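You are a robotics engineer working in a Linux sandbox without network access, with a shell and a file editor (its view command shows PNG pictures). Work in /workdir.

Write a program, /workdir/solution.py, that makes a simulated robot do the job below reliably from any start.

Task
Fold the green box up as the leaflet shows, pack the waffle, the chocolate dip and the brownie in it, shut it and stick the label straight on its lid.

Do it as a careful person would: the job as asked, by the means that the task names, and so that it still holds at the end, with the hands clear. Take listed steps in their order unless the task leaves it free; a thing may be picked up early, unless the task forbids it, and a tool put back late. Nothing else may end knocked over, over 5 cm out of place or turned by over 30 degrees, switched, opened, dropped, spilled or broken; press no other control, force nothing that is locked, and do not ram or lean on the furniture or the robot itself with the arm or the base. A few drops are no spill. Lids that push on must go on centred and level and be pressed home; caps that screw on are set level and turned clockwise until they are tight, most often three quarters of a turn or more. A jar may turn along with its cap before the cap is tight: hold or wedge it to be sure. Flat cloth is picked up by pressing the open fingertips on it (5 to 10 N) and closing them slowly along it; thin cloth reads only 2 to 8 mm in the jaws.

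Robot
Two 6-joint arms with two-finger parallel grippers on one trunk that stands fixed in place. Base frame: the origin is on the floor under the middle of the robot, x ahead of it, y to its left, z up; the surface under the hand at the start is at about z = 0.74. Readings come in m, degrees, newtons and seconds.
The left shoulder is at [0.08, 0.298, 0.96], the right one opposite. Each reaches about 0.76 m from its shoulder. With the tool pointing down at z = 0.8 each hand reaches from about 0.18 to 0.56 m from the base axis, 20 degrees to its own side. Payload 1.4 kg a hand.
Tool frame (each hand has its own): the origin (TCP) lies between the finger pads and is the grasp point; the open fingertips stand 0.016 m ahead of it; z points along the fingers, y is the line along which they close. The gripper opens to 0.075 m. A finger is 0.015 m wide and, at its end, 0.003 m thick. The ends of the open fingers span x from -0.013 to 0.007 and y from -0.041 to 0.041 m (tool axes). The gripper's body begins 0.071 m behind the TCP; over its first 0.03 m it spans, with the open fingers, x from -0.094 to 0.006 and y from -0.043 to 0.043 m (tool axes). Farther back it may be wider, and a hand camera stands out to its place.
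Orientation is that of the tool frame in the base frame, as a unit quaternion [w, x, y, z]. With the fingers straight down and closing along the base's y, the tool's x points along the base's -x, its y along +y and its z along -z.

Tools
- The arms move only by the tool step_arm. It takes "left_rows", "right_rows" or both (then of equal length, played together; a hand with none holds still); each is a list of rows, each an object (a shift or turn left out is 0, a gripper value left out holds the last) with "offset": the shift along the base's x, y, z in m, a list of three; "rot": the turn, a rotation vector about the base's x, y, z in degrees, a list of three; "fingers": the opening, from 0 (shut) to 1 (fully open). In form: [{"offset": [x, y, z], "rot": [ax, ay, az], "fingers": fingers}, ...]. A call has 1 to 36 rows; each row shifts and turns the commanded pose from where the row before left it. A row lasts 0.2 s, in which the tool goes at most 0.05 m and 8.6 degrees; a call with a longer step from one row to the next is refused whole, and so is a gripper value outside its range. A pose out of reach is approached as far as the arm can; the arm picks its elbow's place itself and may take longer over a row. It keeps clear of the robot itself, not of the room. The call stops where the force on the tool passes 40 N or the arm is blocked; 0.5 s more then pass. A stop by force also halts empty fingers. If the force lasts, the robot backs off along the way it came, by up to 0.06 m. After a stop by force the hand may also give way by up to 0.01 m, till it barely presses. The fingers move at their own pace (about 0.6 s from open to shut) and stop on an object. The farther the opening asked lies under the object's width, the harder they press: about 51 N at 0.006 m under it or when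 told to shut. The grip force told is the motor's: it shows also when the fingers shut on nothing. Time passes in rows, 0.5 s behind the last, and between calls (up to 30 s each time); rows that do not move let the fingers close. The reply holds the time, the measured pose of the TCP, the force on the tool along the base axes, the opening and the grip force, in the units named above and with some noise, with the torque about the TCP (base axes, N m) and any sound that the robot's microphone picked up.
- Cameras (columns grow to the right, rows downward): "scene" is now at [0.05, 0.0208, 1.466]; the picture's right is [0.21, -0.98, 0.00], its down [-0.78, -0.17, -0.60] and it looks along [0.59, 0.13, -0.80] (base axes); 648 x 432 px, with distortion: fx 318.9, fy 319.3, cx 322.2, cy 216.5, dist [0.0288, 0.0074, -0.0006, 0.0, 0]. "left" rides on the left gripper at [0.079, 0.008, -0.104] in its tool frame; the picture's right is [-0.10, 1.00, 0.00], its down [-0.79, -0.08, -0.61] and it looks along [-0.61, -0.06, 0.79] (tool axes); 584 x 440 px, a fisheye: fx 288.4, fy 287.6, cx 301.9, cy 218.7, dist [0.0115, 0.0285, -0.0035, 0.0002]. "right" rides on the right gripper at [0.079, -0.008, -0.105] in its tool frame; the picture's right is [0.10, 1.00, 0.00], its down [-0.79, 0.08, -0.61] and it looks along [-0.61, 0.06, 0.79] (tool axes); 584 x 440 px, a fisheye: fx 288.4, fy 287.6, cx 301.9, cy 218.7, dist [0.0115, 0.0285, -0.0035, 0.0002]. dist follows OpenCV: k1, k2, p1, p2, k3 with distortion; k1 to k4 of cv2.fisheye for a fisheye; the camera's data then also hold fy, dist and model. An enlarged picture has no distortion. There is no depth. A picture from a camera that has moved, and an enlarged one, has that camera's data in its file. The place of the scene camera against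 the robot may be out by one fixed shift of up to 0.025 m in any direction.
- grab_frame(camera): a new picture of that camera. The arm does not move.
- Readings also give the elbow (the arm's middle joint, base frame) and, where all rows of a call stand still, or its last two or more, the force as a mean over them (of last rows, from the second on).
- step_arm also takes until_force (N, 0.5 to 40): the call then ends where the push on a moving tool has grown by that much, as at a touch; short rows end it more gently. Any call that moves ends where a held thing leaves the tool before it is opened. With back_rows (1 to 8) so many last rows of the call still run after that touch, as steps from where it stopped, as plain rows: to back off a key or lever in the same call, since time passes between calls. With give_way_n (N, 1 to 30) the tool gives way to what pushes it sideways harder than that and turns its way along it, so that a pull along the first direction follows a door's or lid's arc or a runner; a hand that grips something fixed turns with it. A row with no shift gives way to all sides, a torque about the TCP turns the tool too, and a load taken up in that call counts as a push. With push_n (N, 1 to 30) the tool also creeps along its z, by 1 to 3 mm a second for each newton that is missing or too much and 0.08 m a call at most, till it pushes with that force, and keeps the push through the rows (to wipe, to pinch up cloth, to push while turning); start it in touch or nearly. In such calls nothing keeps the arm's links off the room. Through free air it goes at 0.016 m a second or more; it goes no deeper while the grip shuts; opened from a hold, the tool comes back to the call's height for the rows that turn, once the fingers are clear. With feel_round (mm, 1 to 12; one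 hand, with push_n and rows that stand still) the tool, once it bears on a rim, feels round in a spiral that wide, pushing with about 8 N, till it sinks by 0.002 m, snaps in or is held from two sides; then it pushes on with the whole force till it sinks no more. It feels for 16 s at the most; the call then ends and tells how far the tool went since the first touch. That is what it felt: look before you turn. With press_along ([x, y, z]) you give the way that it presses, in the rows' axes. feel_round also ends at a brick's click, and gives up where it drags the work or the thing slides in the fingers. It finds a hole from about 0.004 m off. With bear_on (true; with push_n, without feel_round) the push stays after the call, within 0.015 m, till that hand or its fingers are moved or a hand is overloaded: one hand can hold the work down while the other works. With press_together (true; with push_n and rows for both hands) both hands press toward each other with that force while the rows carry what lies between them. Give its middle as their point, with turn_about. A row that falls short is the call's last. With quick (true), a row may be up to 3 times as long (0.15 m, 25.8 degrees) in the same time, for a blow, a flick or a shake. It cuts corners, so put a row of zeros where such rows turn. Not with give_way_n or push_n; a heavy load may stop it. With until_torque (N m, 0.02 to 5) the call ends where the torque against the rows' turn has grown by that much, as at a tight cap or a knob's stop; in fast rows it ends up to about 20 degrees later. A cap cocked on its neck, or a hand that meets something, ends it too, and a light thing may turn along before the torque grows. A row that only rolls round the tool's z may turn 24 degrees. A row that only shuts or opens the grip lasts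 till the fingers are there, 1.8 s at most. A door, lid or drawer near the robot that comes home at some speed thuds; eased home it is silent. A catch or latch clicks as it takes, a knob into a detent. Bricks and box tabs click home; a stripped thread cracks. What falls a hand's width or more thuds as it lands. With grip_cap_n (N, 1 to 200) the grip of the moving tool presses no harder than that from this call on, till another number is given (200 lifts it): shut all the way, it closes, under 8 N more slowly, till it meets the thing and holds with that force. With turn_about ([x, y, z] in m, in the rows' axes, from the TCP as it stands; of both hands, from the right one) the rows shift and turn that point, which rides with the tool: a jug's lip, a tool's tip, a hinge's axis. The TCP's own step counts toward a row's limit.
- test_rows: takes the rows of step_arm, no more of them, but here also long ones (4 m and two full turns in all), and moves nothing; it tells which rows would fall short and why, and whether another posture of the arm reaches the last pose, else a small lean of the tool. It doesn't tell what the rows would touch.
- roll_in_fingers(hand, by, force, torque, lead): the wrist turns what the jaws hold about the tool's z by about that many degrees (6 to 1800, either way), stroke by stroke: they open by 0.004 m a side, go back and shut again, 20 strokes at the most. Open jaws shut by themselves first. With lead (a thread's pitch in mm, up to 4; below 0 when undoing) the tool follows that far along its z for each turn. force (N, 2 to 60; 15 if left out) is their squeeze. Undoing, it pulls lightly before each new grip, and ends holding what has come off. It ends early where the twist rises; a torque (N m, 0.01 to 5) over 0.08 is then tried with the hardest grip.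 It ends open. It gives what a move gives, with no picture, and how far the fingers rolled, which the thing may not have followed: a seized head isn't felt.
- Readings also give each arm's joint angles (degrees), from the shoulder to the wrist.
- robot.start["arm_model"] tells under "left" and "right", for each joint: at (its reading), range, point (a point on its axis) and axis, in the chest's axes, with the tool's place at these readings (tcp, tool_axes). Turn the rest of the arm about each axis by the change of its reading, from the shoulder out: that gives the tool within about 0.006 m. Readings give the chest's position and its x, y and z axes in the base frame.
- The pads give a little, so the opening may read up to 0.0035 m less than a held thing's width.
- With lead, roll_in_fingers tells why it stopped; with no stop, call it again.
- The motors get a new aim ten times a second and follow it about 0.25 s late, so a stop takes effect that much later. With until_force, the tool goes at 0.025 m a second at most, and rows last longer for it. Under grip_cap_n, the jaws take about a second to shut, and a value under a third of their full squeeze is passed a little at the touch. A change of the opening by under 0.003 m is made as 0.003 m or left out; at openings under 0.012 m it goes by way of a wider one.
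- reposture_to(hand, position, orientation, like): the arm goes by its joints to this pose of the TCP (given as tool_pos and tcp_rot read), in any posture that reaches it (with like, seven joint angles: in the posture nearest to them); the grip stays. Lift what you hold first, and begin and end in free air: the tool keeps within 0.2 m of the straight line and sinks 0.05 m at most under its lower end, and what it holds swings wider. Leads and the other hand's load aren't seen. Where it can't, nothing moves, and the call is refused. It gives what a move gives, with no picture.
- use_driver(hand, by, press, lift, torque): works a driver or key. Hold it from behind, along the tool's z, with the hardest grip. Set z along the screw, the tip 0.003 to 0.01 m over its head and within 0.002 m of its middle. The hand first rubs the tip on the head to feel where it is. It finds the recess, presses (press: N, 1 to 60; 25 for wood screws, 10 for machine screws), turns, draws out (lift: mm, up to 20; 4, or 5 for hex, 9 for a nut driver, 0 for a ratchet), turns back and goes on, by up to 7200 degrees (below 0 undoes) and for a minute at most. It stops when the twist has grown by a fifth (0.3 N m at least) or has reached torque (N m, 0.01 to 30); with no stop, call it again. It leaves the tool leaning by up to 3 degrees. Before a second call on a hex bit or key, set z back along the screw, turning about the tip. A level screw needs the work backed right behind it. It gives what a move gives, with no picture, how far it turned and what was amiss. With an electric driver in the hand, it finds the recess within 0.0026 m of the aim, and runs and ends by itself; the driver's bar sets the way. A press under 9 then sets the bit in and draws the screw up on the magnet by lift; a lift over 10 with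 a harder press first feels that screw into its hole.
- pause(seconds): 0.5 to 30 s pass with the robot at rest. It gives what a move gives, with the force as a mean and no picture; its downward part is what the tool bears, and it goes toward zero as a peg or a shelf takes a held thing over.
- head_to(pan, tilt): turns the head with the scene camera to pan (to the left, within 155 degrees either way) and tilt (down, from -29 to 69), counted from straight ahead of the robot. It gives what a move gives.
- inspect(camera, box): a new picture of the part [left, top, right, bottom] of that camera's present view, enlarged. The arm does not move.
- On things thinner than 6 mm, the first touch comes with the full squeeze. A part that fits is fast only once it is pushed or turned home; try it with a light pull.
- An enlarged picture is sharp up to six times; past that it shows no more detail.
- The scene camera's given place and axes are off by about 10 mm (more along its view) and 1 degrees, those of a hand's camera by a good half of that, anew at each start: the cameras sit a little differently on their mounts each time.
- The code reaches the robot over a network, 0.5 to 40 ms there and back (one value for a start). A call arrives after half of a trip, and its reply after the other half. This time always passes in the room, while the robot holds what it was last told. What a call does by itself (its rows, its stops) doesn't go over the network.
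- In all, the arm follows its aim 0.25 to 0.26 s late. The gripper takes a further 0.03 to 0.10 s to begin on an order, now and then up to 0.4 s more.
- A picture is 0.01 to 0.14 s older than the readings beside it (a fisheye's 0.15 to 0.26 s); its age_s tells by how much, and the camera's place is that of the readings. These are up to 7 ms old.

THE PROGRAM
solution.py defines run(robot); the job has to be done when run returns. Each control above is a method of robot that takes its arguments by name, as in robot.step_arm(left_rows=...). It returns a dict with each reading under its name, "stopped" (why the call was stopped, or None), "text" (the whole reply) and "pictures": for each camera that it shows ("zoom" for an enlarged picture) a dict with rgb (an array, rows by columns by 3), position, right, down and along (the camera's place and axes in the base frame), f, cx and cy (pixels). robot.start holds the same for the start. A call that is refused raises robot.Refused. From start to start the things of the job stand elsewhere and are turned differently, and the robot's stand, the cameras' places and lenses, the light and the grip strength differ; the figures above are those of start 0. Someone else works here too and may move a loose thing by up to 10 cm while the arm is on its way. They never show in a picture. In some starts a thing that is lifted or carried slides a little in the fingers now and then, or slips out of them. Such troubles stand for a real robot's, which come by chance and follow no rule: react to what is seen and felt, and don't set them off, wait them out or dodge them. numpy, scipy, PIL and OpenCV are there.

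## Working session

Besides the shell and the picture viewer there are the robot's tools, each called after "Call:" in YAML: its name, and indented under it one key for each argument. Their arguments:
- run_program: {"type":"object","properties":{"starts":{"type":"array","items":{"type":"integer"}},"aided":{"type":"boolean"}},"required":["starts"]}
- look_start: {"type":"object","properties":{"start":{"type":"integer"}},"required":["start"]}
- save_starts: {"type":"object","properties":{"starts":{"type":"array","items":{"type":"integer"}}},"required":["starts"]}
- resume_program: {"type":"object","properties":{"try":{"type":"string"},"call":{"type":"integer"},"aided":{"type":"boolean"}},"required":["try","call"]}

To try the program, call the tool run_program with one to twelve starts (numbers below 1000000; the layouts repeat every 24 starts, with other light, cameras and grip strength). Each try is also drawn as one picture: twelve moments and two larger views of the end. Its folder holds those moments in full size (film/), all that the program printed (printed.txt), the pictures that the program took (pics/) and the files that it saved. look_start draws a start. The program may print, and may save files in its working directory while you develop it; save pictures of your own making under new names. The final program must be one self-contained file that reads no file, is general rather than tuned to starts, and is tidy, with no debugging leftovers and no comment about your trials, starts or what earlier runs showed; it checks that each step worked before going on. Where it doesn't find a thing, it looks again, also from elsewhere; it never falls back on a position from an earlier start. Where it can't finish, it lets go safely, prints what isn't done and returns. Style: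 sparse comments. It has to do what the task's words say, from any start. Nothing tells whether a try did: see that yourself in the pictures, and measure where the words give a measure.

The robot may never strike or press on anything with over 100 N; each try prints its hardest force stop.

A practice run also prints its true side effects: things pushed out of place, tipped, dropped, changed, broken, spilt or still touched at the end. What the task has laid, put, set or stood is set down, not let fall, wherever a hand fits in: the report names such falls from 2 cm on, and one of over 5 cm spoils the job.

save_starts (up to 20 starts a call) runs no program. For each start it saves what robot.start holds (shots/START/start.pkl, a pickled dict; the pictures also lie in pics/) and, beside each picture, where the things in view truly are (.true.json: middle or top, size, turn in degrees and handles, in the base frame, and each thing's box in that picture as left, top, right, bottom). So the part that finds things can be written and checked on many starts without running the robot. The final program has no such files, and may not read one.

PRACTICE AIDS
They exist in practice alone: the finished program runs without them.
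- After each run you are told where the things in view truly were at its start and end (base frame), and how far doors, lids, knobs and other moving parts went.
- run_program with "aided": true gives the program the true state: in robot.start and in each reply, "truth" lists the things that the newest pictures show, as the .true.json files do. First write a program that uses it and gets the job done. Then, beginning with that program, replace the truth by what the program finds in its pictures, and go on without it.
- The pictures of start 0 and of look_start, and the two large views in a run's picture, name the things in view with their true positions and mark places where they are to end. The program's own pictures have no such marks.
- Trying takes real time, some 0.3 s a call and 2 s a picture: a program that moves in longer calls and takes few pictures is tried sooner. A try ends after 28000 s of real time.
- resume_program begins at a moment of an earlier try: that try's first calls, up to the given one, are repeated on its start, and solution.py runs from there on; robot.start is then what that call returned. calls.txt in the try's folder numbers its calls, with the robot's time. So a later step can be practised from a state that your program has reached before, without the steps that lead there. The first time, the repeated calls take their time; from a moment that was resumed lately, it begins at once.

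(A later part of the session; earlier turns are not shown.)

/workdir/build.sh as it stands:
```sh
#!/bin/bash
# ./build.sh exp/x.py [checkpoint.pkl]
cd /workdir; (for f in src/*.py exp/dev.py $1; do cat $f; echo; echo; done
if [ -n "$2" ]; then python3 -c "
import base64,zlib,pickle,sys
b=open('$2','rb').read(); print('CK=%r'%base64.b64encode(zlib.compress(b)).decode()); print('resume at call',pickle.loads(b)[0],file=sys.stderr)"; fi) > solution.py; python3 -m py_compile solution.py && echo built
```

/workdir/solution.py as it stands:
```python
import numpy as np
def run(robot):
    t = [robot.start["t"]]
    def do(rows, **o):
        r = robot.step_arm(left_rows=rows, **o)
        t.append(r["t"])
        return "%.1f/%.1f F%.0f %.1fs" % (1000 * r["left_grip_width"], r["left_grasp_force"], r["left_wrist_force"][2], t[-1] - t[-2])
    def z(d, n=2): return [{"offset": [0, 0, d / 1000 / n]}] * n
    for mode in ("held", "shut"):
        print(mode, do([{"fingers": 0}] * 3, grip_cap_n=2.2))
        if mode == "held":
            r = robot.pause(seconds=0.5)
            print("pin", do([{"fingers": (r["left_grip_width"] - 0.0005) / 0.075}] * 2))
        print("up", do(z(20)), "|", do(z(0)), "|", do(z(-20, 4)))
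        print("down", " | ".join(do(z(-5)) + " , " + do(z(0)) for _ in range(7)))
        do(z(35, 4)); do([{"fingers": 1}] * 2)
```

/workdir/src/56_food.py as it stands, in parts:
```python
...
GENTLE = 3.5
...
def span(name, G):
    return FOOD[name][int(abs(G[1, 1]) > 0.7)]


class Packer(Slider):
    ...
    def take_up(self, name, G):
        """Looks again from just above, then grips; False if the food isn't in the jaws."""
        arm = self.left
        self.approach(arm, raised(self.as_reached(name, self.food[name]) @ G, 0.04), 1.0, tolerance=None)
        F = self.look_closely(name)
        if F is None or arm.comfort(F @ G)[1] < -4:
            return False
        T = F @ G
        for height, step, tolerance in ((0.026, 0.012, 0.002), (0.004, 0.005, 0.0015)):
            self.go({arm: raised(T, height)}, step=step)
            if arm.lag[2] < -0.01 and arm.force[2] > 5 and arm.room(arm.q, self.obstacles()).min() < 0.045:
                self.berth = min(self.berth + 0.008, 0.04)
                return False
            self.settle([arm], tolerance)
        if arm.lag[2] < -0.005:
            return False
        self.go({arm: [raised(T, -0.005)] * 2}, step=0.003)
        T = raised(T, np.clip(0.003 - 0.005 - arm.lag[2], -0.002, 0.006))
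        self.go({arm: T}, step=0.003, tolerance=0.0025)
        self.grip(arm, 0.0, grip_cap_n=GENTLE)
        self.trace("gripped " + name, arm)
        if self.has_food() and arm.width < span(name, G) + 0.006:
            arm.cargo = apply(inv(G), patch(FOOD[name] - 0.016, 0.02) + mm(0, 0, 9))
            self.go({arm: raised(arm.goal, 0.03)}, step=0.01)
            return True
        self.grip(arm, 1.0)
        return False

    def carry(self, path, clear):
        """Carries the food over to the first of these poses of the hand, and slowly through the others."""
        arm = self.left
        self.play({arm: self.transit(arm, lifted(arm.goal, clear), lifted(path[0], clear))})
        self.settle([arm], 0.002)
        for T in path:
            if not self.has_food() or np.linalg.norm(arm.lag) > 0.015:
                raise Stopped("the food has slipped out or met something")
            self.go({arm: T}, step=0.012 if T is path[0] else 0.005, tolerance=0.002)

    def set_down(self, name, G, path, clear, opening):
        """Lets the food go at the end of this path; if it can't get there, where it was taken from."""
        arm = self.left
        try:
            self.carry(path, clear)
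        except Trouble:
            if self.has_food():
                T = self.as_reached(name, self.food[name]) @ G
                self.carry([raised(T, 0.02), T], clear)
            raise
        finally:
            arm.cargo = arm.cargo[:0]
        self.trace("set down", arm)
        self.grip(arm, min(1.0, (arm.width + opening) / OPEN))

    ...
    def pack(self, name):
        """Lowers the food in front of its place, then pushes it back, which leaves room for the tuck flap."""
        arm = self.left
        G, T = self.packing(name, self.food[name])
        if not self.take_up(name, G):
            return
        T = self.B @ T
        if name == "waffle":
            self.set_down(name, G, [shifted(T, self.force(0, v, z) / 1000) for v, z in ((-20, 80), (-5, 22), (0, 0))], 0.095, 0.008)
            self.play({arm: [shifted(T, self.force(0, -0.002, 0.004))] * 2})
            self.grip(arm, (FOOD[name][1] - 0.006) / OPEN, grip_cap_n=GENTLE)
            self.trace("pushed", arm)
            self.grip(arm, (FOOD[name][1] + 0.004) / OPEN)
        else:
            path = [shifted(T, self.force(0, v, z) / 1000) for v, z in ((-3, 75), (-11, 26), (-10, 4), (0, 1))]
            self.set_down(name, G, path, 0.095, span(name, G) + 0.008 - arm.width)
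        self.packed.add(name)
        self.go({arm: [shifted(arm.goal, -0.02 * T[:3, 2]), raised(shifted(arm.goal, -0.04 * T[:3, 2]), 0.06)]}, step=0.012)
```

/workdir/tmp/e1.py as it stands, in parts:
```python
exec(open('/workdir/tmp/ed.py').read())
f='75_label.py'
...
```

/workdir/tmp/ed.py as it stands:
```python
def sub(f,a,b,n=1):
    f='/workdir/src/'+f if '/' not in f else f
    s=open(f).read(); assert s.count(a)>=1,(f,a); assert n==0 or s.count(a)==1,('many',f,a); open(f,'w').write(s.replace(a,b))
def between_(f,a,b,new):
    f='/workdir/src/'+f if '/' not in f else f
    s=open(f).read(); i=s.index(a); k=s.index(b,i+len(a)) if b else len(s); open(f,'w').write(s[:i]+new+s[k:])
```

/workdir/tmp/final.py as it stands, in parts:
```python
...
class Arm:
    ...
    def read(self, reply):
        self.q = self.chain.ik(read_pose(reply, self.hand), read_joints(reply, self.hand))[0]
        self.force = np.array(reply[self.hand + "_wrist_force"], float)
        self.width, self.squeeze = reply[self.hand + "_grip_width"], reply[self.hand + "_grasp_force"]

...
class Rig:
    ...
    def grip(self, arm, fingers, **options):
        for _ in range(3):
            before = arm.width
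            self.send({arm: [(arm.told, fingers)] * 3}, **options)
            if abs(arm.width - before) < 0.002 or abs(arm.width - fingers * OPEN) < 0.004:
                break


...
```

Call:
resume_program:
  try: "099_start217"
  call: 113

```text
start 217: the program ran to its end; ended at 198 s after 42 calls; force stops 0; side effects: none; picture: runs/108_start217/film.png
truly, at the start (base frame, m): green box middle [0.412, 0.06, 0.741], turned -147.0 degrees; waffle middle [0.518, 0.432, 0.749], turned 133.0 degrees; green box inside top [0.414, 0.056, 0.743], turned -147.0 degrees; chocolate dip middle [0.34, 0.303, 0.748], turned 6.0 degrees; brownie middle [0.26, 0.512, 0.748], turned -56.0 degrees; label middle [0.467, -0.302, 0.815], turned -122.0 degrees; green box right wall top middle [0.264, -0.034, 0.741], turned to 0.0 degrees (shut 90.0, open 0.0); green box right outer wall middle [0.296, -0.014, 0.741], turned to 0.0 degrees (shut 90.0, open 0.0); green box right inner wall middle [0.234, -0.054, 0.741], turned to 0.0 degrees (shut 90.0, open 0.0); green box right back ear middle [0.355, -0.088, 0.741], turned to 0.0 degrees (shut 90.0, open 0.0); green box right front ear middle [0.254, 0.07, 0.741], turned to -0.0 degrees (shut 90.0, open 0.0); green box front wall middle [0.36, 0.14, 0.741], turned to 0.0 degrees (shut 90.0, open 0.0); green box left front ear middle [0.468, 0.208, 0.741], turned to -0.0 degrees (shut 90.0, open 0.0); green box back wall middle [0.463, -0.021, 0.741], turned to -0.0 degrees (shut 90.0, open 0.0); green box right lid wing middle [0.415, -0.164, 0.741], turned to 0.0 degrees (shut 90.0, open 0.0); green box lid middle [0.514, -0.1, 0.741], turned to -0.0 degrees (shut 90.0, open 0.0)
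truly, at the end (base frame, m): green box middle [0.422, 0.054, 0.742], turned -93.0 degrees; waffle middle [0.518, 0.432, 0.749], turned 133.0 degrees; green box inside top [0.426, 0.054, 0.743], turned -93.0 degrees; chocolate dip middle [0.319, 0.333, 0.748], turned 1.0 degrees; brownie middle [0.257, 0.512, 0.748], turned -56.0 degrees; label middle [0.467, -0.302, 0.815], turned -122.0 degrees; green box left inner wall middle [0.431, 0.266, 0.742], turned to -0.0 degrees (shut 90.0, open 0.0); green box left wall top middle [0.429, 0.229, 0.742], turned to 0.2 degrees (shut 90.0, open 0.0); green box left front ear middle [0.333, 0.186, 0.742], turned to 0.0 degrees (shut 90.0, open 0.0); label feeder middle [0.499, -0.322, 0.777], turned -122.0 degrees; green box left outer wall middle [0.428, 0.192, 0.742], turned to -0.0 degrees (shut 90.0, open 0.0); green box left back ear middle [0.521, 0.177, 0.742], turned to 0.0 degrees (shut 90.0, open 0.0); green box right inner wall middle [0.412, -0.157, 0.742], turned to 0.2 degrees (shut 90.0, open 0.0)
truly, parts that move: green box right wall top turns from 90 (shut) to 0 (open) degrees: 0 at the start, 0 to 0 on the way, 0 at the end; green box right outer wall turns from 90 (shut) to 0 (open) degrees: 0 at the start, 0 to 0 on the way, 0 at the end; green box right inner wall turns from 90 (shut) to 0 (open) degrees: 0 at the start, 0 to 0.2 on the way, 0.2 at the end; green box right back ear turns from 90 (shut) to 0 (open) degrees: 0 at the start, 0 to 0 on the way, 0 at the end; green box right front ear turns from 90 (shut) to 0 (open) degrees: -0 at the start, -0 to -0 on the way, -0 at the end; green box front wall turns from 90 (shut) to 0 (open) degrees: 0 at the start, 0 to 0 on the way, 0 at the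 end; green box left front ear turns from 90 (shut) to 0 (open) degrees: -0 at the start, -0 to -0 on the way, 0 at the end; green box back wall turns from 90 (shut) to 0 (open) degrees: -0 at the start, -0 to -0 on the way, -0 at the end
held 40.1/3.1 F1 3.1s
pin 40.1/2.6 F0 1.9s
up 40.1/3.2 F-2 0.9s | 40.1/3.2 F-2 0.9s | 40.1/2.6 F1 1.3s
down 40.1/2.5 F0 0.9s , 40.1/2.7 F1 0.9s | 40.1/3.2 F2 0.9s , 40.1/2.9 F0 0.9s | 40.0/2.8 F6 0.9s , 40.1/3.0 F7 0.9s | 40.0/2.1 F11 0.9s , 40.0/2.9 F12 0.9s | 40.0/2.0 F16 0.9s , 40.0/2.1 F16 0.9s | 39.9/1.8 F21 0.9s , 39.9/1.5 F22 1.0s | 39.8/1.1 F27 0.9s , 40.0/2.1 F6 1.2s
shut 0.1/0.1 F-1 5.7s
up 0.1/0.1 F-1 0.9s | 0.1/0.0 F-2 0.9s | 0.1/0.0 F1 1.3s
down 0.1/0.0 F1 0.9s , 0.1/0.0 F2 0.9s | 0.1/0.0 F1 0.9s , 0.1/0.0 F2 0.9s | 0.1/0.0 F1 0.9s , 0.1/0.1 F1 0.9s | 0.1/0.0 F2 0.9s , 0.1/0.0 F1 0.9s | 0.1/0.0 F2 0.9s , 0.1/0.2 F3 0.9s | 0.1/0.2 F5 0.9s , 0.1/0.5 F5 0.9s | 0.1/0.6 F10 0.9s , 0.2/0.6 F14 0.9s
```

```bash
cd /workdir && sed -i 's/for mode in ("held", "shut"):/for mode in ("shut",):/; s/for _ in range(7)/for _ in range(6)/' solution.py
```

```text
(no output)
```

Call:
resume_program:
  try: "099_start217"
  call: 113

```text
start 217: the program ran to its end; ended at 170 s after 18 calls; force stops 0; side effects: box brownie broken; picture: runs/109_start217/film.png
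truly, at the start (base frame, m): green box middle [0.412, 0.06, 0.741], turned -147.0 degrees; waffle middle [0.518, 0.432, 0.749], turned 133.0 degrees; green box inside top [0.414, 0.056, 0.743], turned -147.0 degrees; chocolate dip middle [0.34, 0.303, 0.748], turned 6.0 degrees; brownie middle [0.26, 0.512, 0.748], turned -56.0 degrees; label middle [0.467, -0.302, 0.815], turned -122.0 degrees; green box right wall top middle [0.264, -0.034, 0.741], turned to 0.0 degrees (shut 90.0, open 0.0); green box right outer wall middle [0.296, -0.014, 0.741], turned to 0.0 degrees (shut 90.0, open 0.0); green box right inner wall middle [0.234, -0.054, 0.741], turned to 0.0 degrees (shut 90.0, open 0.0); green box right back ear middle [0.355, -0.088, 0.741], turned to 0.0 degrees (shut 90.0, open 0.0); green box right front ear middle [0.254, 0.07, 0.741], turned to -0.0 degrees (shut 90.0, open 0.0); green box front wall middle [0.36, 0.14, 0.741], turned to 0.0 degrees (shut 90.0, open 0.0); green box left front ear middle [0.468, 0.208, 0.741], turned to -0.0 degrees (shut 90.0, open 0.0); green box back wall middle [0.463, -0.021, 0.741], turned to -0.0 degrees (shut 90.0, open 0.0); green box right lid wing middle [0.415, -0.164, 0.741], turned to 0.0 degrees (shut 90.0, open 0.0); green box lid middle [0.514, -0.1, 0.741], turned to -0.0 degrees (shut 90.0, open 0.0)
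truly, at the end (base frame, m): green box middle [0.422, 0.054, 0.742], turned -93.0 degrees; waffle middle [0.518, 0.432, 0.749], turned 133.0 degrees; green box inside top [0.426, 0.054, 0.743], turned -93.0 degrees; chocolate dip middle [0.319, 0.333, 0.748], turned 1.0 degrees; brownie middle [0.26, 0.512, 0.748], turned -57.0 degrees; label middle [0.467, -0.302, 0.815], turned -122.0 degrees; green box left inner wall middle [0.431, 0.266, 0.742], turned to -0.0 degrees (shut 90.0, open 0.0); green box left wall top middle [0.429, 0.229, 0.742], turned to 0.2 degrees (shut 90.0, open 0.0); green box left front ear middle [0.333, 0.186, 0.742], turned to 0.0 degrees (shut 90.0, open 0.0); green box left outer wall middle [0.428, 0.192, 0.742], turned to -0.0 degrees (shut 90.0, open 0.0); label feeder middle [0.499, -0.322, 0.777], turned -122.0 degrees; green box left back ear middle [0.521, 0.177, 0.742], turned to 0.0 degrees (shut 90.0, open 0.0); green box right inner wall middle [0.412, -0.157, 0.742], turned to 0.2 degrees (shut 90.0, open 0.0)
truly, parts that move: green box right wall top turns from 90 (shut) to 0 (open) degrees: 0 at the start, 0 to 0 on the way, 0 at the end; green box right outer wall turns from 90 (shut) to 0 (open) degrees: 0 at the start, 0 to 0 on the way, 0 at the end; green box right inner wall turns from 90 (shut) to 0 (open) degrees: 0 at the start, 0 to 0.2 on the way, 0.2 at the end; green box right back ear turns from 90 (shut) to 0 (open) degrees: 0 at the start, 0 to 0 on the way, 0 at the end; green box right front ear turns from 90 (shut) to 0 (open) degrees: -0 at the start, -0 to -0 on the way, -0 at the end; green box front wall turns from 90 (shut) to 0 (open) degrees: 0 at the start, 0 to 0 on the way, 0 at the end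; green box left front ear turns from 90 (shut) to 0 (open) degrees: -0 at the start, -0 to -0 on the way, 0 at the end; green box back wall turns from 90 (shut) to 0 (open) degrees: -0 at the start, -0 to -0 on the way, -0 at the end
shut 40.1/3.1 F1 3.1s
up 40.1/3.0 F-2 0.9s | 40.1/2.8 F-2 0.9s | 40.1/3.1 F1 1.3s
down 40.1/2.3 F1 0.9s , 40.1/2.9 F2 0.9s | 40.1/2.4 F1 0.9s , 40.1/3.7 F3 0.9s | 40.0/2.1 F5 0.9s , 40.1/2.7 F6 0.9s | 40.0/2.1 F11 0.9s , 40.0/2.1 F12 0.9s | 40.0/2.0 F16 0.9s , 40.0/1.6 F17 0.9s | 39.9/0.9 F23 0.9s , 34.1/18.0 F22 1.5s
```

```bash
cd /workdir; cp -r src src_bak_099; python3 - <<'P'
exec(open('/workdir/tmp/ed.py').read())
f='src/56_food.py'
import inspect
s=open(f).read()
def rep(a,b):
    global s
    assert s.count(a)==1,(a,s.count(a)); s=s.replace(a,b)
rep("self.grip(arm, 0.0, grip_cap_n=GENTLE)\n", "self.grip(arm, 0.0, grip_cap_n=GENTLE if span(name, G) > 0.05 else 0.63 * GENTLE)\n")
rep('''    def carry(self, path, clear):
        """Carries the food over to the first of these poses of the hand, and slowly through the others."""''',
'''    def carry(self, path, clear, tolerance=None):
        """Carries the food over to the first of these poses of the hand, and slowly through the others.

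        No tolerance is asked on the table: fingertips that are urged down on it make the jaws tighten."""''')
rep("step=0.012 if T is path[0] else 0.005, tolerance=0.002)","step=0.012 if T is path[0] else 0.005, tolerance=tolerance)")
rep("def set_down(self, name, G, path, clear, opening):","def set_down(self, name, G, path, clear, opening, tolerance=None):")
rep("            self.carry(path, clear)\n","            self.carry(path, clear, tolerance)\n")
rep("(0, 0))], 0.095, 0.008)","(0, 0))], 0.095, 0.008, 0.002)")
rep("span(name, G) + 0.008 - arm.width)","span(name, G) + 0.008 - arm.width, 0.002)")
open(f,'w').write(s)
P
grep -n "set_down\|\.carry(" src/*.py; grep -v "step_arm$\|grab_frame$\|inspect$\|test_rows$" runs/099_start224/calls.txt | head; grep -v step_arm runs/099_start224/calls.txt | awk '$4!="test_rows"{printf "%s:%d:%s ", $1,$2,substr($4,1,1)}' | cut -c200-3000; ls runs/099_start224/film
```

```text
src/56_food.py:102:    def set_down(self, name, G, path, clear, opening, tolerance=None):
src/56_food.py:106:            self.carry(path, clear, tolerance)
src/56_food.py:110:                self.carry([raised(T, 0.02), T], clear)
src/56_food.py:130:            self.set_down(name, G, [raised(T, 0.02), T], 0.04, OPEN)
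src/56_food.py:182:            self.set_down(name, G, [shifted(T, self.force(0, v, z) / 1000) for v, z in ((-20, 80), (-5, 22), (0, 0))], 0.095, 0.008, 0.002)
src/56_food.py:189:            self.set_down(name, G, path, 0.095, span(name, G) + 0.008 - arm.width, 0.002)
2 4.0 s head_to
73:93:g 76:105:g 107:143:i 108:143:g 119:162:g 120:162:i 121:162:g 130:177:g 131:178:i 132:178:g 138:188:i 152:213:i 164:231:i 176:249:i 189:273:i 194:286:i 212:317:i 224:340:i 239:368:i 248:384:i 262:412:i 272:433:i 286:460:i 297:484:i 306:502:i 316:519:i 339:557:i 342:561:i 344:562:i 382:622:i 417:680:i 425:691:i 454:741:i 462:751:i 471:762:i 472:762:i 473:762:i 474:763:g 477:768:g 505:813:i 506:813:g 507:814:i 508:814:i 509:814:i 510:814:g 515:822:g 545:864:i 546:864:g 547:865:i 548:865:i 549:865:i 550:865:g 553:869:g 578:905:i 579:905:g 580:906:i 581:906:i 590:917:i 595:922:i 606:946:i 620:972:i 625:980:i 635:992:i 646:1018:i 667:1052:i 698:1107:i 710:1139:i 720:1167:i 722:1181:i 723:1182:i 724:1182:g 744:1210:i 745:1211:g 762:1223:g 771:1235:g 791:1267:i 792:1267:i 
00_0s.png
01_46s.png
02_109s.png
03_162s.png
04_277s.png
05_426s.png
06_590s.png
07_729s.png
08_864s.png
09_1004s.png
10_1212s.png
11_1303s.png
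```

View /workdir/runs/099_start224/film.png

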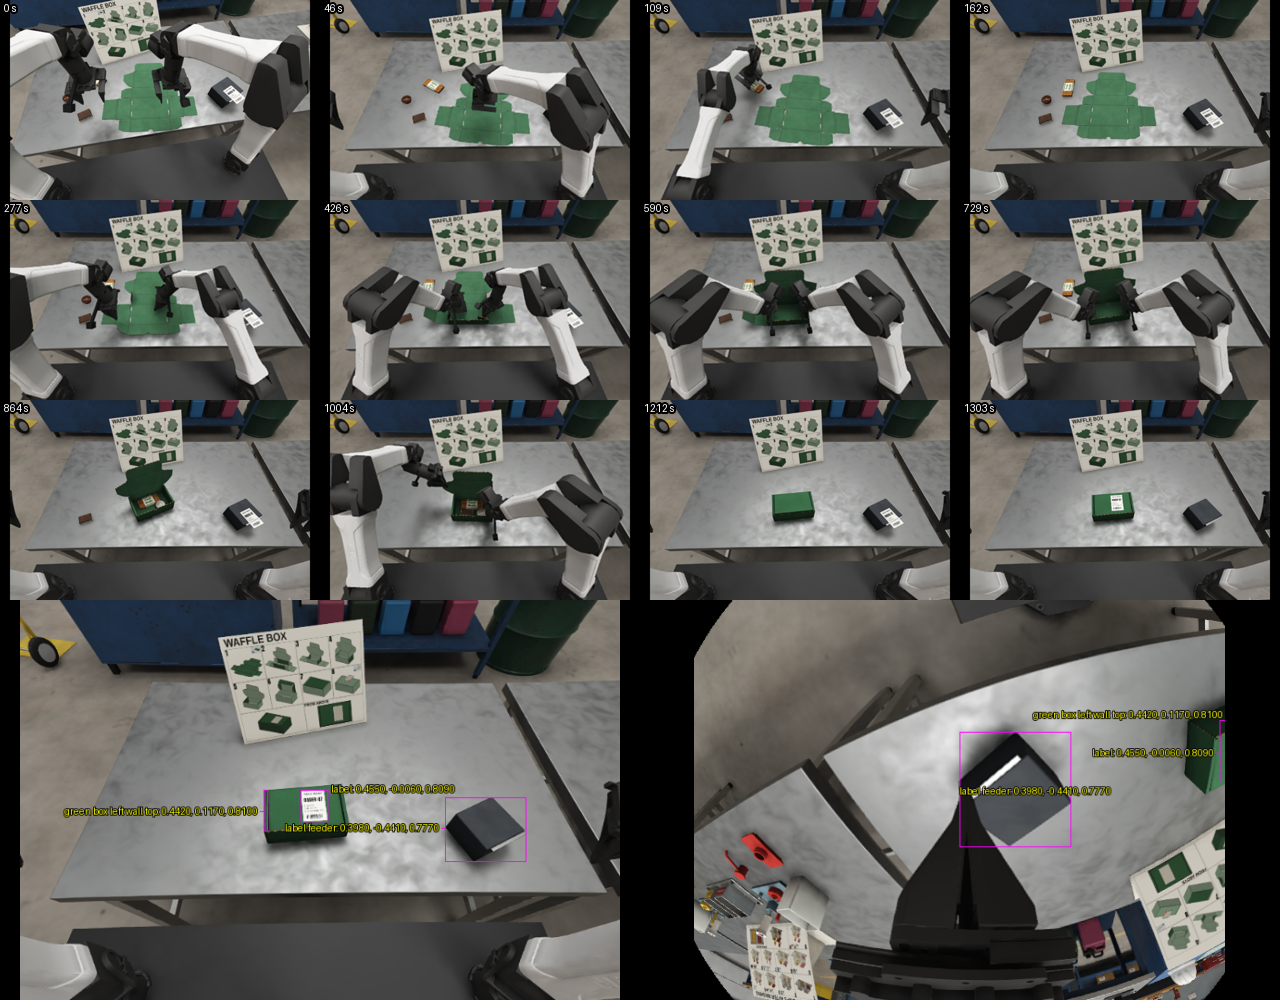

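```bash
cd /workdir && sed -n 344,418p runs/099_start224/calls.txt | awk '{printf "%s:%.1f%s ", $1,$2-p,($4=="step_arm"?"":substr($4,1,1)); p=$2}'; echo; sed -n 356,387p runs/099_start217/calls.txt | awk '{printf "%s:%.1f%s ", $1,$2-p,($4=="step_arm"?"":substr($4,1,1)); p=$2}'; echo; grep -n "def roll_side" src/60_fold.py; sed -n '/def roll_side/,$p' src/60_fold.py; grep -h STOPPED runs/09[478]*/log.txt | grep -v "left the tool" | cut -c1-170
```

```text
344:562.8i 345:1.6 346:0.9 347:2.8 348:1.9 349:4.0 350:2.1 351:1.4 352:1.3 353:2.4 354:2.9 355:0.9 356:2.7 357:1.2 358:1.1 359:1.3 360:1.4 361:1.1 362:1.5 363:1.6 364:1.1 365:1.7 366:1.2 367:1.9 368:1.3 369:1.1 370:1.8 371:1.3 372:1.1 373:1.7 374:0.8 375:1.1 376:1.2 377:1.3 378:0.9 379:3.6 380:1.5 381:1.2 382:0.0i 383:4.5 384:1.5 385:1.1 386:2.4 387:2.7 388:1.8 389:1.3 390:2.4 391:2.3 392:0.9 393:2.6 394:1.1 395:1.1 396:1.4 397:1.3 398:1.1 399:1.4 400:1.5 401:1.1 402:1.8 403:1.1 404:1.7 405:1.1 406:1.2 407:1.3 408:1.3 409:1.2 410:3.6 411:1.4 412:1.3 413:1.1 414:3.0 415:1.5 416:1.2 417:0.0i 418:1.1t 
356:578.1i 357:1.4 358:1.1 359:2.5 360:2.0 361:3.9 362:2.1 363:1.4 364:1.3 365:2.9 366:2.3 367:1.0 368:3.4 369:1.1 370:1.1 371:1.8 372:1.3 373:1.1 374:1.3 375:1.5 376:1.2 377:1.1 378:1.5 379:1.3 380:1.1 381:3.6 382:1.5 383:1.3 384:1.1 385:2.9 386:0.0i 387:0.9t 
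285:    def roll_side(self, arm):
    def roll_side(self, arm):
        """One fingertip pushes the side up and over; the other keeps the outer wall upright while the flap goes in."""
        s, c, holder = arm.side, "LR"[arm.side > 0], self.other(arm)
        hold, self.clicks = holder.load * [0, 0, 1], 0

        def tip(a, z, lean, width):
            return self.at((s * a, 18, z), (-s * tan(lean), tan(36), -1), finger=(-s, 0, 0), width=width / 1000)

        def about(centre, radius, angle, lean, width):
            return (*np.add(centre, polar(angle, radius)), lean, width)

        held = holder.chain.ik(holder.told, holder.aim)[0]
        least = next((lean for lean in range(-10, 0) if self.apart({arm: arm.comfort(tip(64, 16, lean, 50))[0], holder: held}) > 0.023), 0)
        first, (a, z) = self.angles["outer" + c], self.side_edge(s)
        fresh = first + self.angles["top" + c] + self.angles["inner" + c] < 105
        if fresh:
            now = (a + 103.3 + 15, z - 20, 15, 14) if first < 62 else about((108, 0), 112, 75, 27, 54)
            stages = [([about((108, 0), 112, w, np.interp(w, [45, 80], [15, 30]), np.interp(w, [45, 90], [14, 62]))
                        for w in np.linspace(min(first + 8, 80), 90, 6)], 1.5, 0),
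                      ([about((104, 68), 43, w, lean, 62) for w, lean in ((105, 34), (120, 40), (135, 45))], 3, 2)]
        else:
            x, z = polar(first, 68)
            now = (103.3 + max(a + 12, x - 30), max(z - 20, 12) + 49.5, 45, 70)
            stages = [([about(np.add((103.3, 0), polar(w, 52)), 70, 135, 45, 70) for w in np.linspace(first - 5, 84, 5)], 5, 0)]
        # Pressed near its root, the flap bends at the upper crease, which lets the tabs drop later.
        stages += [([(70, 87, 45, 48)], 8, 3), ([(76, 73, 38, 36)], 7, 8), ([(74, 63, 28, 34), (69, 50, 16, 37)], 6, 7),
                   ([(60, 34, 5, 45), (57, 24, max(-2, least), 49), (64, 16, least, 50)], 3, 3)]
        note("least", least)
        self.approach(arm, tip(*now), now[3] / 1000 / OPEN, clear=0.16, tolerance=None)
        for points, inward, down in stages:
            rows, now = ramp([now] + points, (7, 7, 3, 4)), points[-1]
            push = self.force(-s * inward, 0, -down) * (1 if fresh else 0.4)
            self.play({arm: [tip(*row) for row in rows]}, [row[3] / 1000 / OPEN for row in rows],
                      {arm: push, holder: hold - push * [0.5, 0.5, 0]}, grip_cap_n=200)
            self.trace("roll", arm)
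            if arm.lag[2] < -0.022 or np.linalg.norm(arm.lag) > 0.025:
                raise Stopped("the side doesn't roll in")
        self.bear({arm: [0, 0, -2], holder: hold}, 2)
        self.grip(arm, 0.0, grip_cap_n=35)
        self.trace("shut", arm)
        for _ in range(2):
            if 0.017 < arm.width < 0.036:
                # The tabs are caught on the floor: squeeze again, lower down.
                self.grip(arm, (arm.width + 0.008) / OPEN, grip_cap_n=200)
                self.go({arm: [tip(64, 10, least, 50)] * 3}, step=0.004, loads={arm: [0, 0, -9]})
                self.bear({arm: np.zeros(3)}, 2)
                self.grip(arm, 0.0)
                self.trace("again", arm)
        if not 0.006 < arm.width < 0.026:
            raise Stopped("the side wall is not between the jaws")
        self.grip(arm, 0.0, grip_cap_n=10)
        self.go({arm: tip(75, 22, 0, 50)}, step=0.004, turn=3, loads={arm: np.zeros(3)})
        self.bear({arm: [0, 0, -13]})
        self.trace("down %s" % self.clicks, arm)
        self.press_ridge(arm)

    def press_ridge(self, arm):
        """Leans the jaws along the double wall till the palm presses its ridge and the tabs go home."""
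        def astride(z):
            return self.at((arm.side * 100, 30, z), (0, tan(45), -1))

        self.grip(arm, 0.0, grip_cap_n=5)
        self.go({arm: astride(17)}, step=0.006, turn=3, loads={arm: np.zeros(3)})
        self.trace("leaned %s" % self.clicks, arm)
        arm.contact = PALM
        for newtons in (12, 19, 25, 30):
            self.go({arm: [astride(10)] * 3}, step=0.003, loads={arm: [0, 0, -newtons]})
            self.trace("palm %s" % self.clicks, arm)
            if arm.force[2] > 30:
                break
        load = arm.load
        for _ in range(3):
            if self.clicks < 2:
                # The tabs stand beside their slots: squeeze them over.
                self.go({arm: [astride(19)] * 2}, step=0.003, loads={arm: np.zeros(3)})
                self.grip(arm, 0.0, grip_cap_n=45)
                self.trace("again", arm)
            elif arm.squeeze < 9:
                break
            # The inner wall slides home only once the jaws let go of it.
            self.go({arm: [astride(10)] * 3}, step=0.003, loads={arm: 0.7 * load})
            self.grip(arm, (arm.width + 0.0035) / OPEN)
            self.bear({arm: load}, 3)
            self.trace("palm %s" % self.clicks, arm)
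[638] STOPPED stopped in row 2 (left hand): the force on the tool passed its limit at 73 N (the readings are from after the stop); the commanded pose is now the measured 
[187] STOPPED stopped in row 6 (right hand): the force on the tool passed its limit at 40 N (the readings are from after the stop); the commanded pose is now the measured
[208] STOPPED stopped in row 6 (right hand): the force on the tool passed its limit at 40 N (the readings are from after the stop); the commanded pose is now the measured
[92] STOPPED stopped in row 4 (left hand): the force on the tool passed its limit at 40 N (the readings are from after the stop); the commanded pose is now the measured o
[206] STOPPED stopped in row 6 (right hand): the force on the tool passed its limit at 40 N (the readings are from after the stop); the commanded pose is now the measured
[94] STOPPED stopped in row 3 (left hand): the force on the tool passed its limit at 40 N (the readings are from after the stop); the commanded pose is now the measured o
[181] STOPPED stopped in row 5 (right hand): the force on the tool passed its limit at 40 N (the readings are from after the stop); the commanded pose is now the measured
[220] STOPPED stopped in row 6 (right hand): the force on the tool passed its limit at 40 N (the readings are from after the stop); the commanded pose is now the measured
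[203] STOPPED stopped in row 6 (right hand): the force on the tool passed its limit at 40 N (the readings are from after the stop); the commanded pose is now the measured
[118] STOPPED stopped in row 1 (left hand): the force on the tool passed its limit at 40 N (the readings are from after the stop); the commanded pose is now the measured 
[235] STOPPED stopped in row 6 (right hand): the force on the tool passed its limit at 40 N (the readings are from after the stop); the commanded pose is now the measured
```

```bash
cd /workdir && sed -n '/== lock_sides/,/== turn_for/p' runs/098_start209/log.txt | cut -c1-210 | head -24; grep -n "def lock_sides" -A32 src/80_main.py
```

```text
[350] == lock_sides cpu 38
[362] look  [432, 43] -92  F=88 feL=93 beL=97 oL=35 tL=33 feR=94/90 beR=104/93! oR=38/35 tR=28  1219/33 
[365] aim left [ 0.4  0.  -2.7] 0.18
[373] wall 8 0.65 box [0.441, 0.041, 0.741] -92 tilt 0 | F=87 B=8 feL=92 beL=95 oL=34 tL=30 iL=5 feR=90 oR=35 l tip [-98.3  96.5  35.2] err [-0.7 -4.6 -7. ] F [ 1.  8. -5.] g25.5 w2
[374] wall 28 0.65 box [0.439, 0.042, 0.741] -91 tilt 0 | F=87 B=27 feL=92 beL=95 oL=33 tL=30 iL=5 feR=90 beR=93 l tip [-100.4   78.    44.6] err [-2.8 -6.3 -8.6] F [ 2.  8. -6.] g25.0 w2
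[375] wall 46 0.65 box [0.431, 0.042, 0.741] -86 tilt 0 | F=87 B=31 feL=92 beL=94 oL=32 tL=30 iL=5 feR=90 beR=93 l tip [-103.1   57.    44.4] err [ -5.7  -8.3 -11.1] F [-1. 14.  4.] g26.7 w3
[376] wall 60 0.59 box [0.431, 0.042, 0.741] -85 tilt 0 | F=87 B=36 feL=92 beL=98 oL=32 tL=30 iL=5 feR=90 beR=93 l tip [-99.7  51.4  45.2] err [-6.1  0.3 -7.7] F [-2. 10.  6.] g25.4 w2
[377] wall 75 0.58 box [0.43, 0.041, 0.741] -84 tilt 0 | F=87 B=41 feL=92 beL=102 oL=32 tL=30 iL=5 feR=90 beR=93 l tip [-99.9  41.8  43.5] err [-10.4   4.4  -3. ] F [-2.  9. 10.] g25.2 w3
[378] wall 88 0.60 box [0.43, 0.04, 0.741] -81 tilt 0 | F=87 B=43 feL=92 beL=99 oL=32 tL=30 iL=5 feR=90 beR=93 l tip [-102.4   31.5   43.1] err [-14.7   4.5   4.8] F [ 0.  8. 11.] g24.3 w3
[379] wall 96 0.65 box [0.43, 0.04, 0.741] -81 tilt 0 | F=87 B=45 feL=92 beL=97 oL=32 tL=30 iL=5 feR=90 beR=93 l tip [-103.7   30.3   43.1] err [-16.2   9.   10.8] F [ 0.  5. 14.] g24.4 w4
[385] look back [427, 43] -77  F=88 B=46/45 lid=-4/-0 feL=11/92! beL=97 oL=32 tL=35/30 feR=91 beR=95 oR=36 tR=25  1126/100 
[392] look back,bearL [422, 38] -77 ERR[-3, -1, 0] F=89 B=20 lid=-4 feL=74/92! beL=104 oL=33 tL=32 feR=93 beR=96 oR=35 tR=28 ROCKED 1107/343 
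[396] aim right [ 3.2 -0.9  2.6] 0.33
[411] look  [426, 53] -90 ERR[-2, -1, 0] F=89 B=19 feL=94 beL=106 oL=33 tL=32 feR=92 beR=95 oR=34 tR=27 ROCKED 1721/134 
[418] look  [426, 53] -90  F=87 B=18 feL=94 beL=104/93! oL=33 tL=32 feR=93 beR=95 oR=33 tR=27  1168/33 
[427] wall 26 0.65 box [0.434, 0.05, 0.741] -91 tilt 0 | F=86 B=26 feL=92 beL=94 oL=31 tL=30 iL=5 feR=90 beR=93 l tip [-96.8  80.7  50.2] err [ 0.9 -2.3 -0.4] F [ 1.  8. -2.] g25.0 w2
[428] wall 52 0.65 box [0.434, 0.05, 0.741] -91 tilt 0 | F=86 B=52 feL=92 beL=97 oL=31 tL=30 iL=5 feR=90 beR=93 l tip [-95.5  56.7  53.2] err [ 0.2 -2.1 -1.5] F [ 2.  9. -3.] g25.0 w2
[429] wall 60 0.65 box [0.434, 0.05, 0.741] -90 tilt 0 | F=86 B=68 feL=92 beL=101 oL=31 tL=30 iL=5 feR=90 beR=93 l tip [-89.9  39.   46. ] err [  3.7 -12.1  -6.9] F [ 1.  7. 14.] g22.5 w3
[430] wall 75 0.54 box [0.434, 0.05, 0.741] -90 tilt 0 | F=86 B=71 feL=92 beL=107 oL=31 tL=30 iL=5 feR=90 beR=93 l tip [-86.7  37.8  45.8] err [ 2.8  0.4 -0.6] F [ 0.  4. 12.] g22.9 w3
[431] wall 88 0.55 box [0.434, 0.05, 0.741] -90 tilt 0 | F=86 B=87 feL=92 beL=109 oL=31 tL=30 iL=5 feR=90 beR=93 l tip [-87.6  23.4  36.5] err [ 0.2 -3.6 -1.8] F [1. 4. 9.] g23.4 w3
[432] wall 96 0.51 box [0.434, 0.05, 0.741] -90 tilt 0 | F=86 B=90 feL=92 beL=109 oL=31 tL=30 iL=5 feR=90 beR=93 l tip [-87.9  20.9  33.9] err [-0.4 -0.5  1.7] F [ 3.  2. 10.] g22.3 w3
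[438] look back [426, 54] -89  F=88 B=90/90 feL=94 beL=104/107 oL=33 tL=32 feR=92 beR=98/93 oR=34 tR=27  1233/88 
[440] look back [426, 54] -89  F=88 B=89/88 lid=-2 feL=94 beL=104/107 oL=33 tL=31 feR=92 beR=96/93 oR=33 tR=28  1422/82 
[442] CKPT free call 442
79:    def lock_sides(self):
80-        L, R = self.arms
81-        if L.load.any():
82-            self.let_go(L)
83-            self.park([L])
84-        if "outerR" not in self.locked:
85-            self.stand_back_wall()
86-            self.mark("free")
87-            self.lock_side(R)
88-            self.release(L, 0.017, 0.07)
89-            self.park([L])
90-            self.look("outerL")
91-        self.mark("right")
92-        if "outerL" not in self.locked:
93-            self.lock_side(L)
94-        self.retire(R)
95-        self.look()
96-
97-    def turn_for_packing(self):
98-        self.hold_side(self.left)
99-        self.turn_box(self.left, self.packing_place)
100-        self.release(self.left)
101-        self.park()
102-        self.look()
103-
104-    def pack_food(self):
105-        for name in FOOD:
106-            filled = self.filled()
107-            for tries in range(11):
108-                self.survey()
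109-                if name not in self.food:
110-                    break
111-                if tries == 10:
```

```bash
cd /workdir && ./build.sh exp/eye.py
```

```text
built
```

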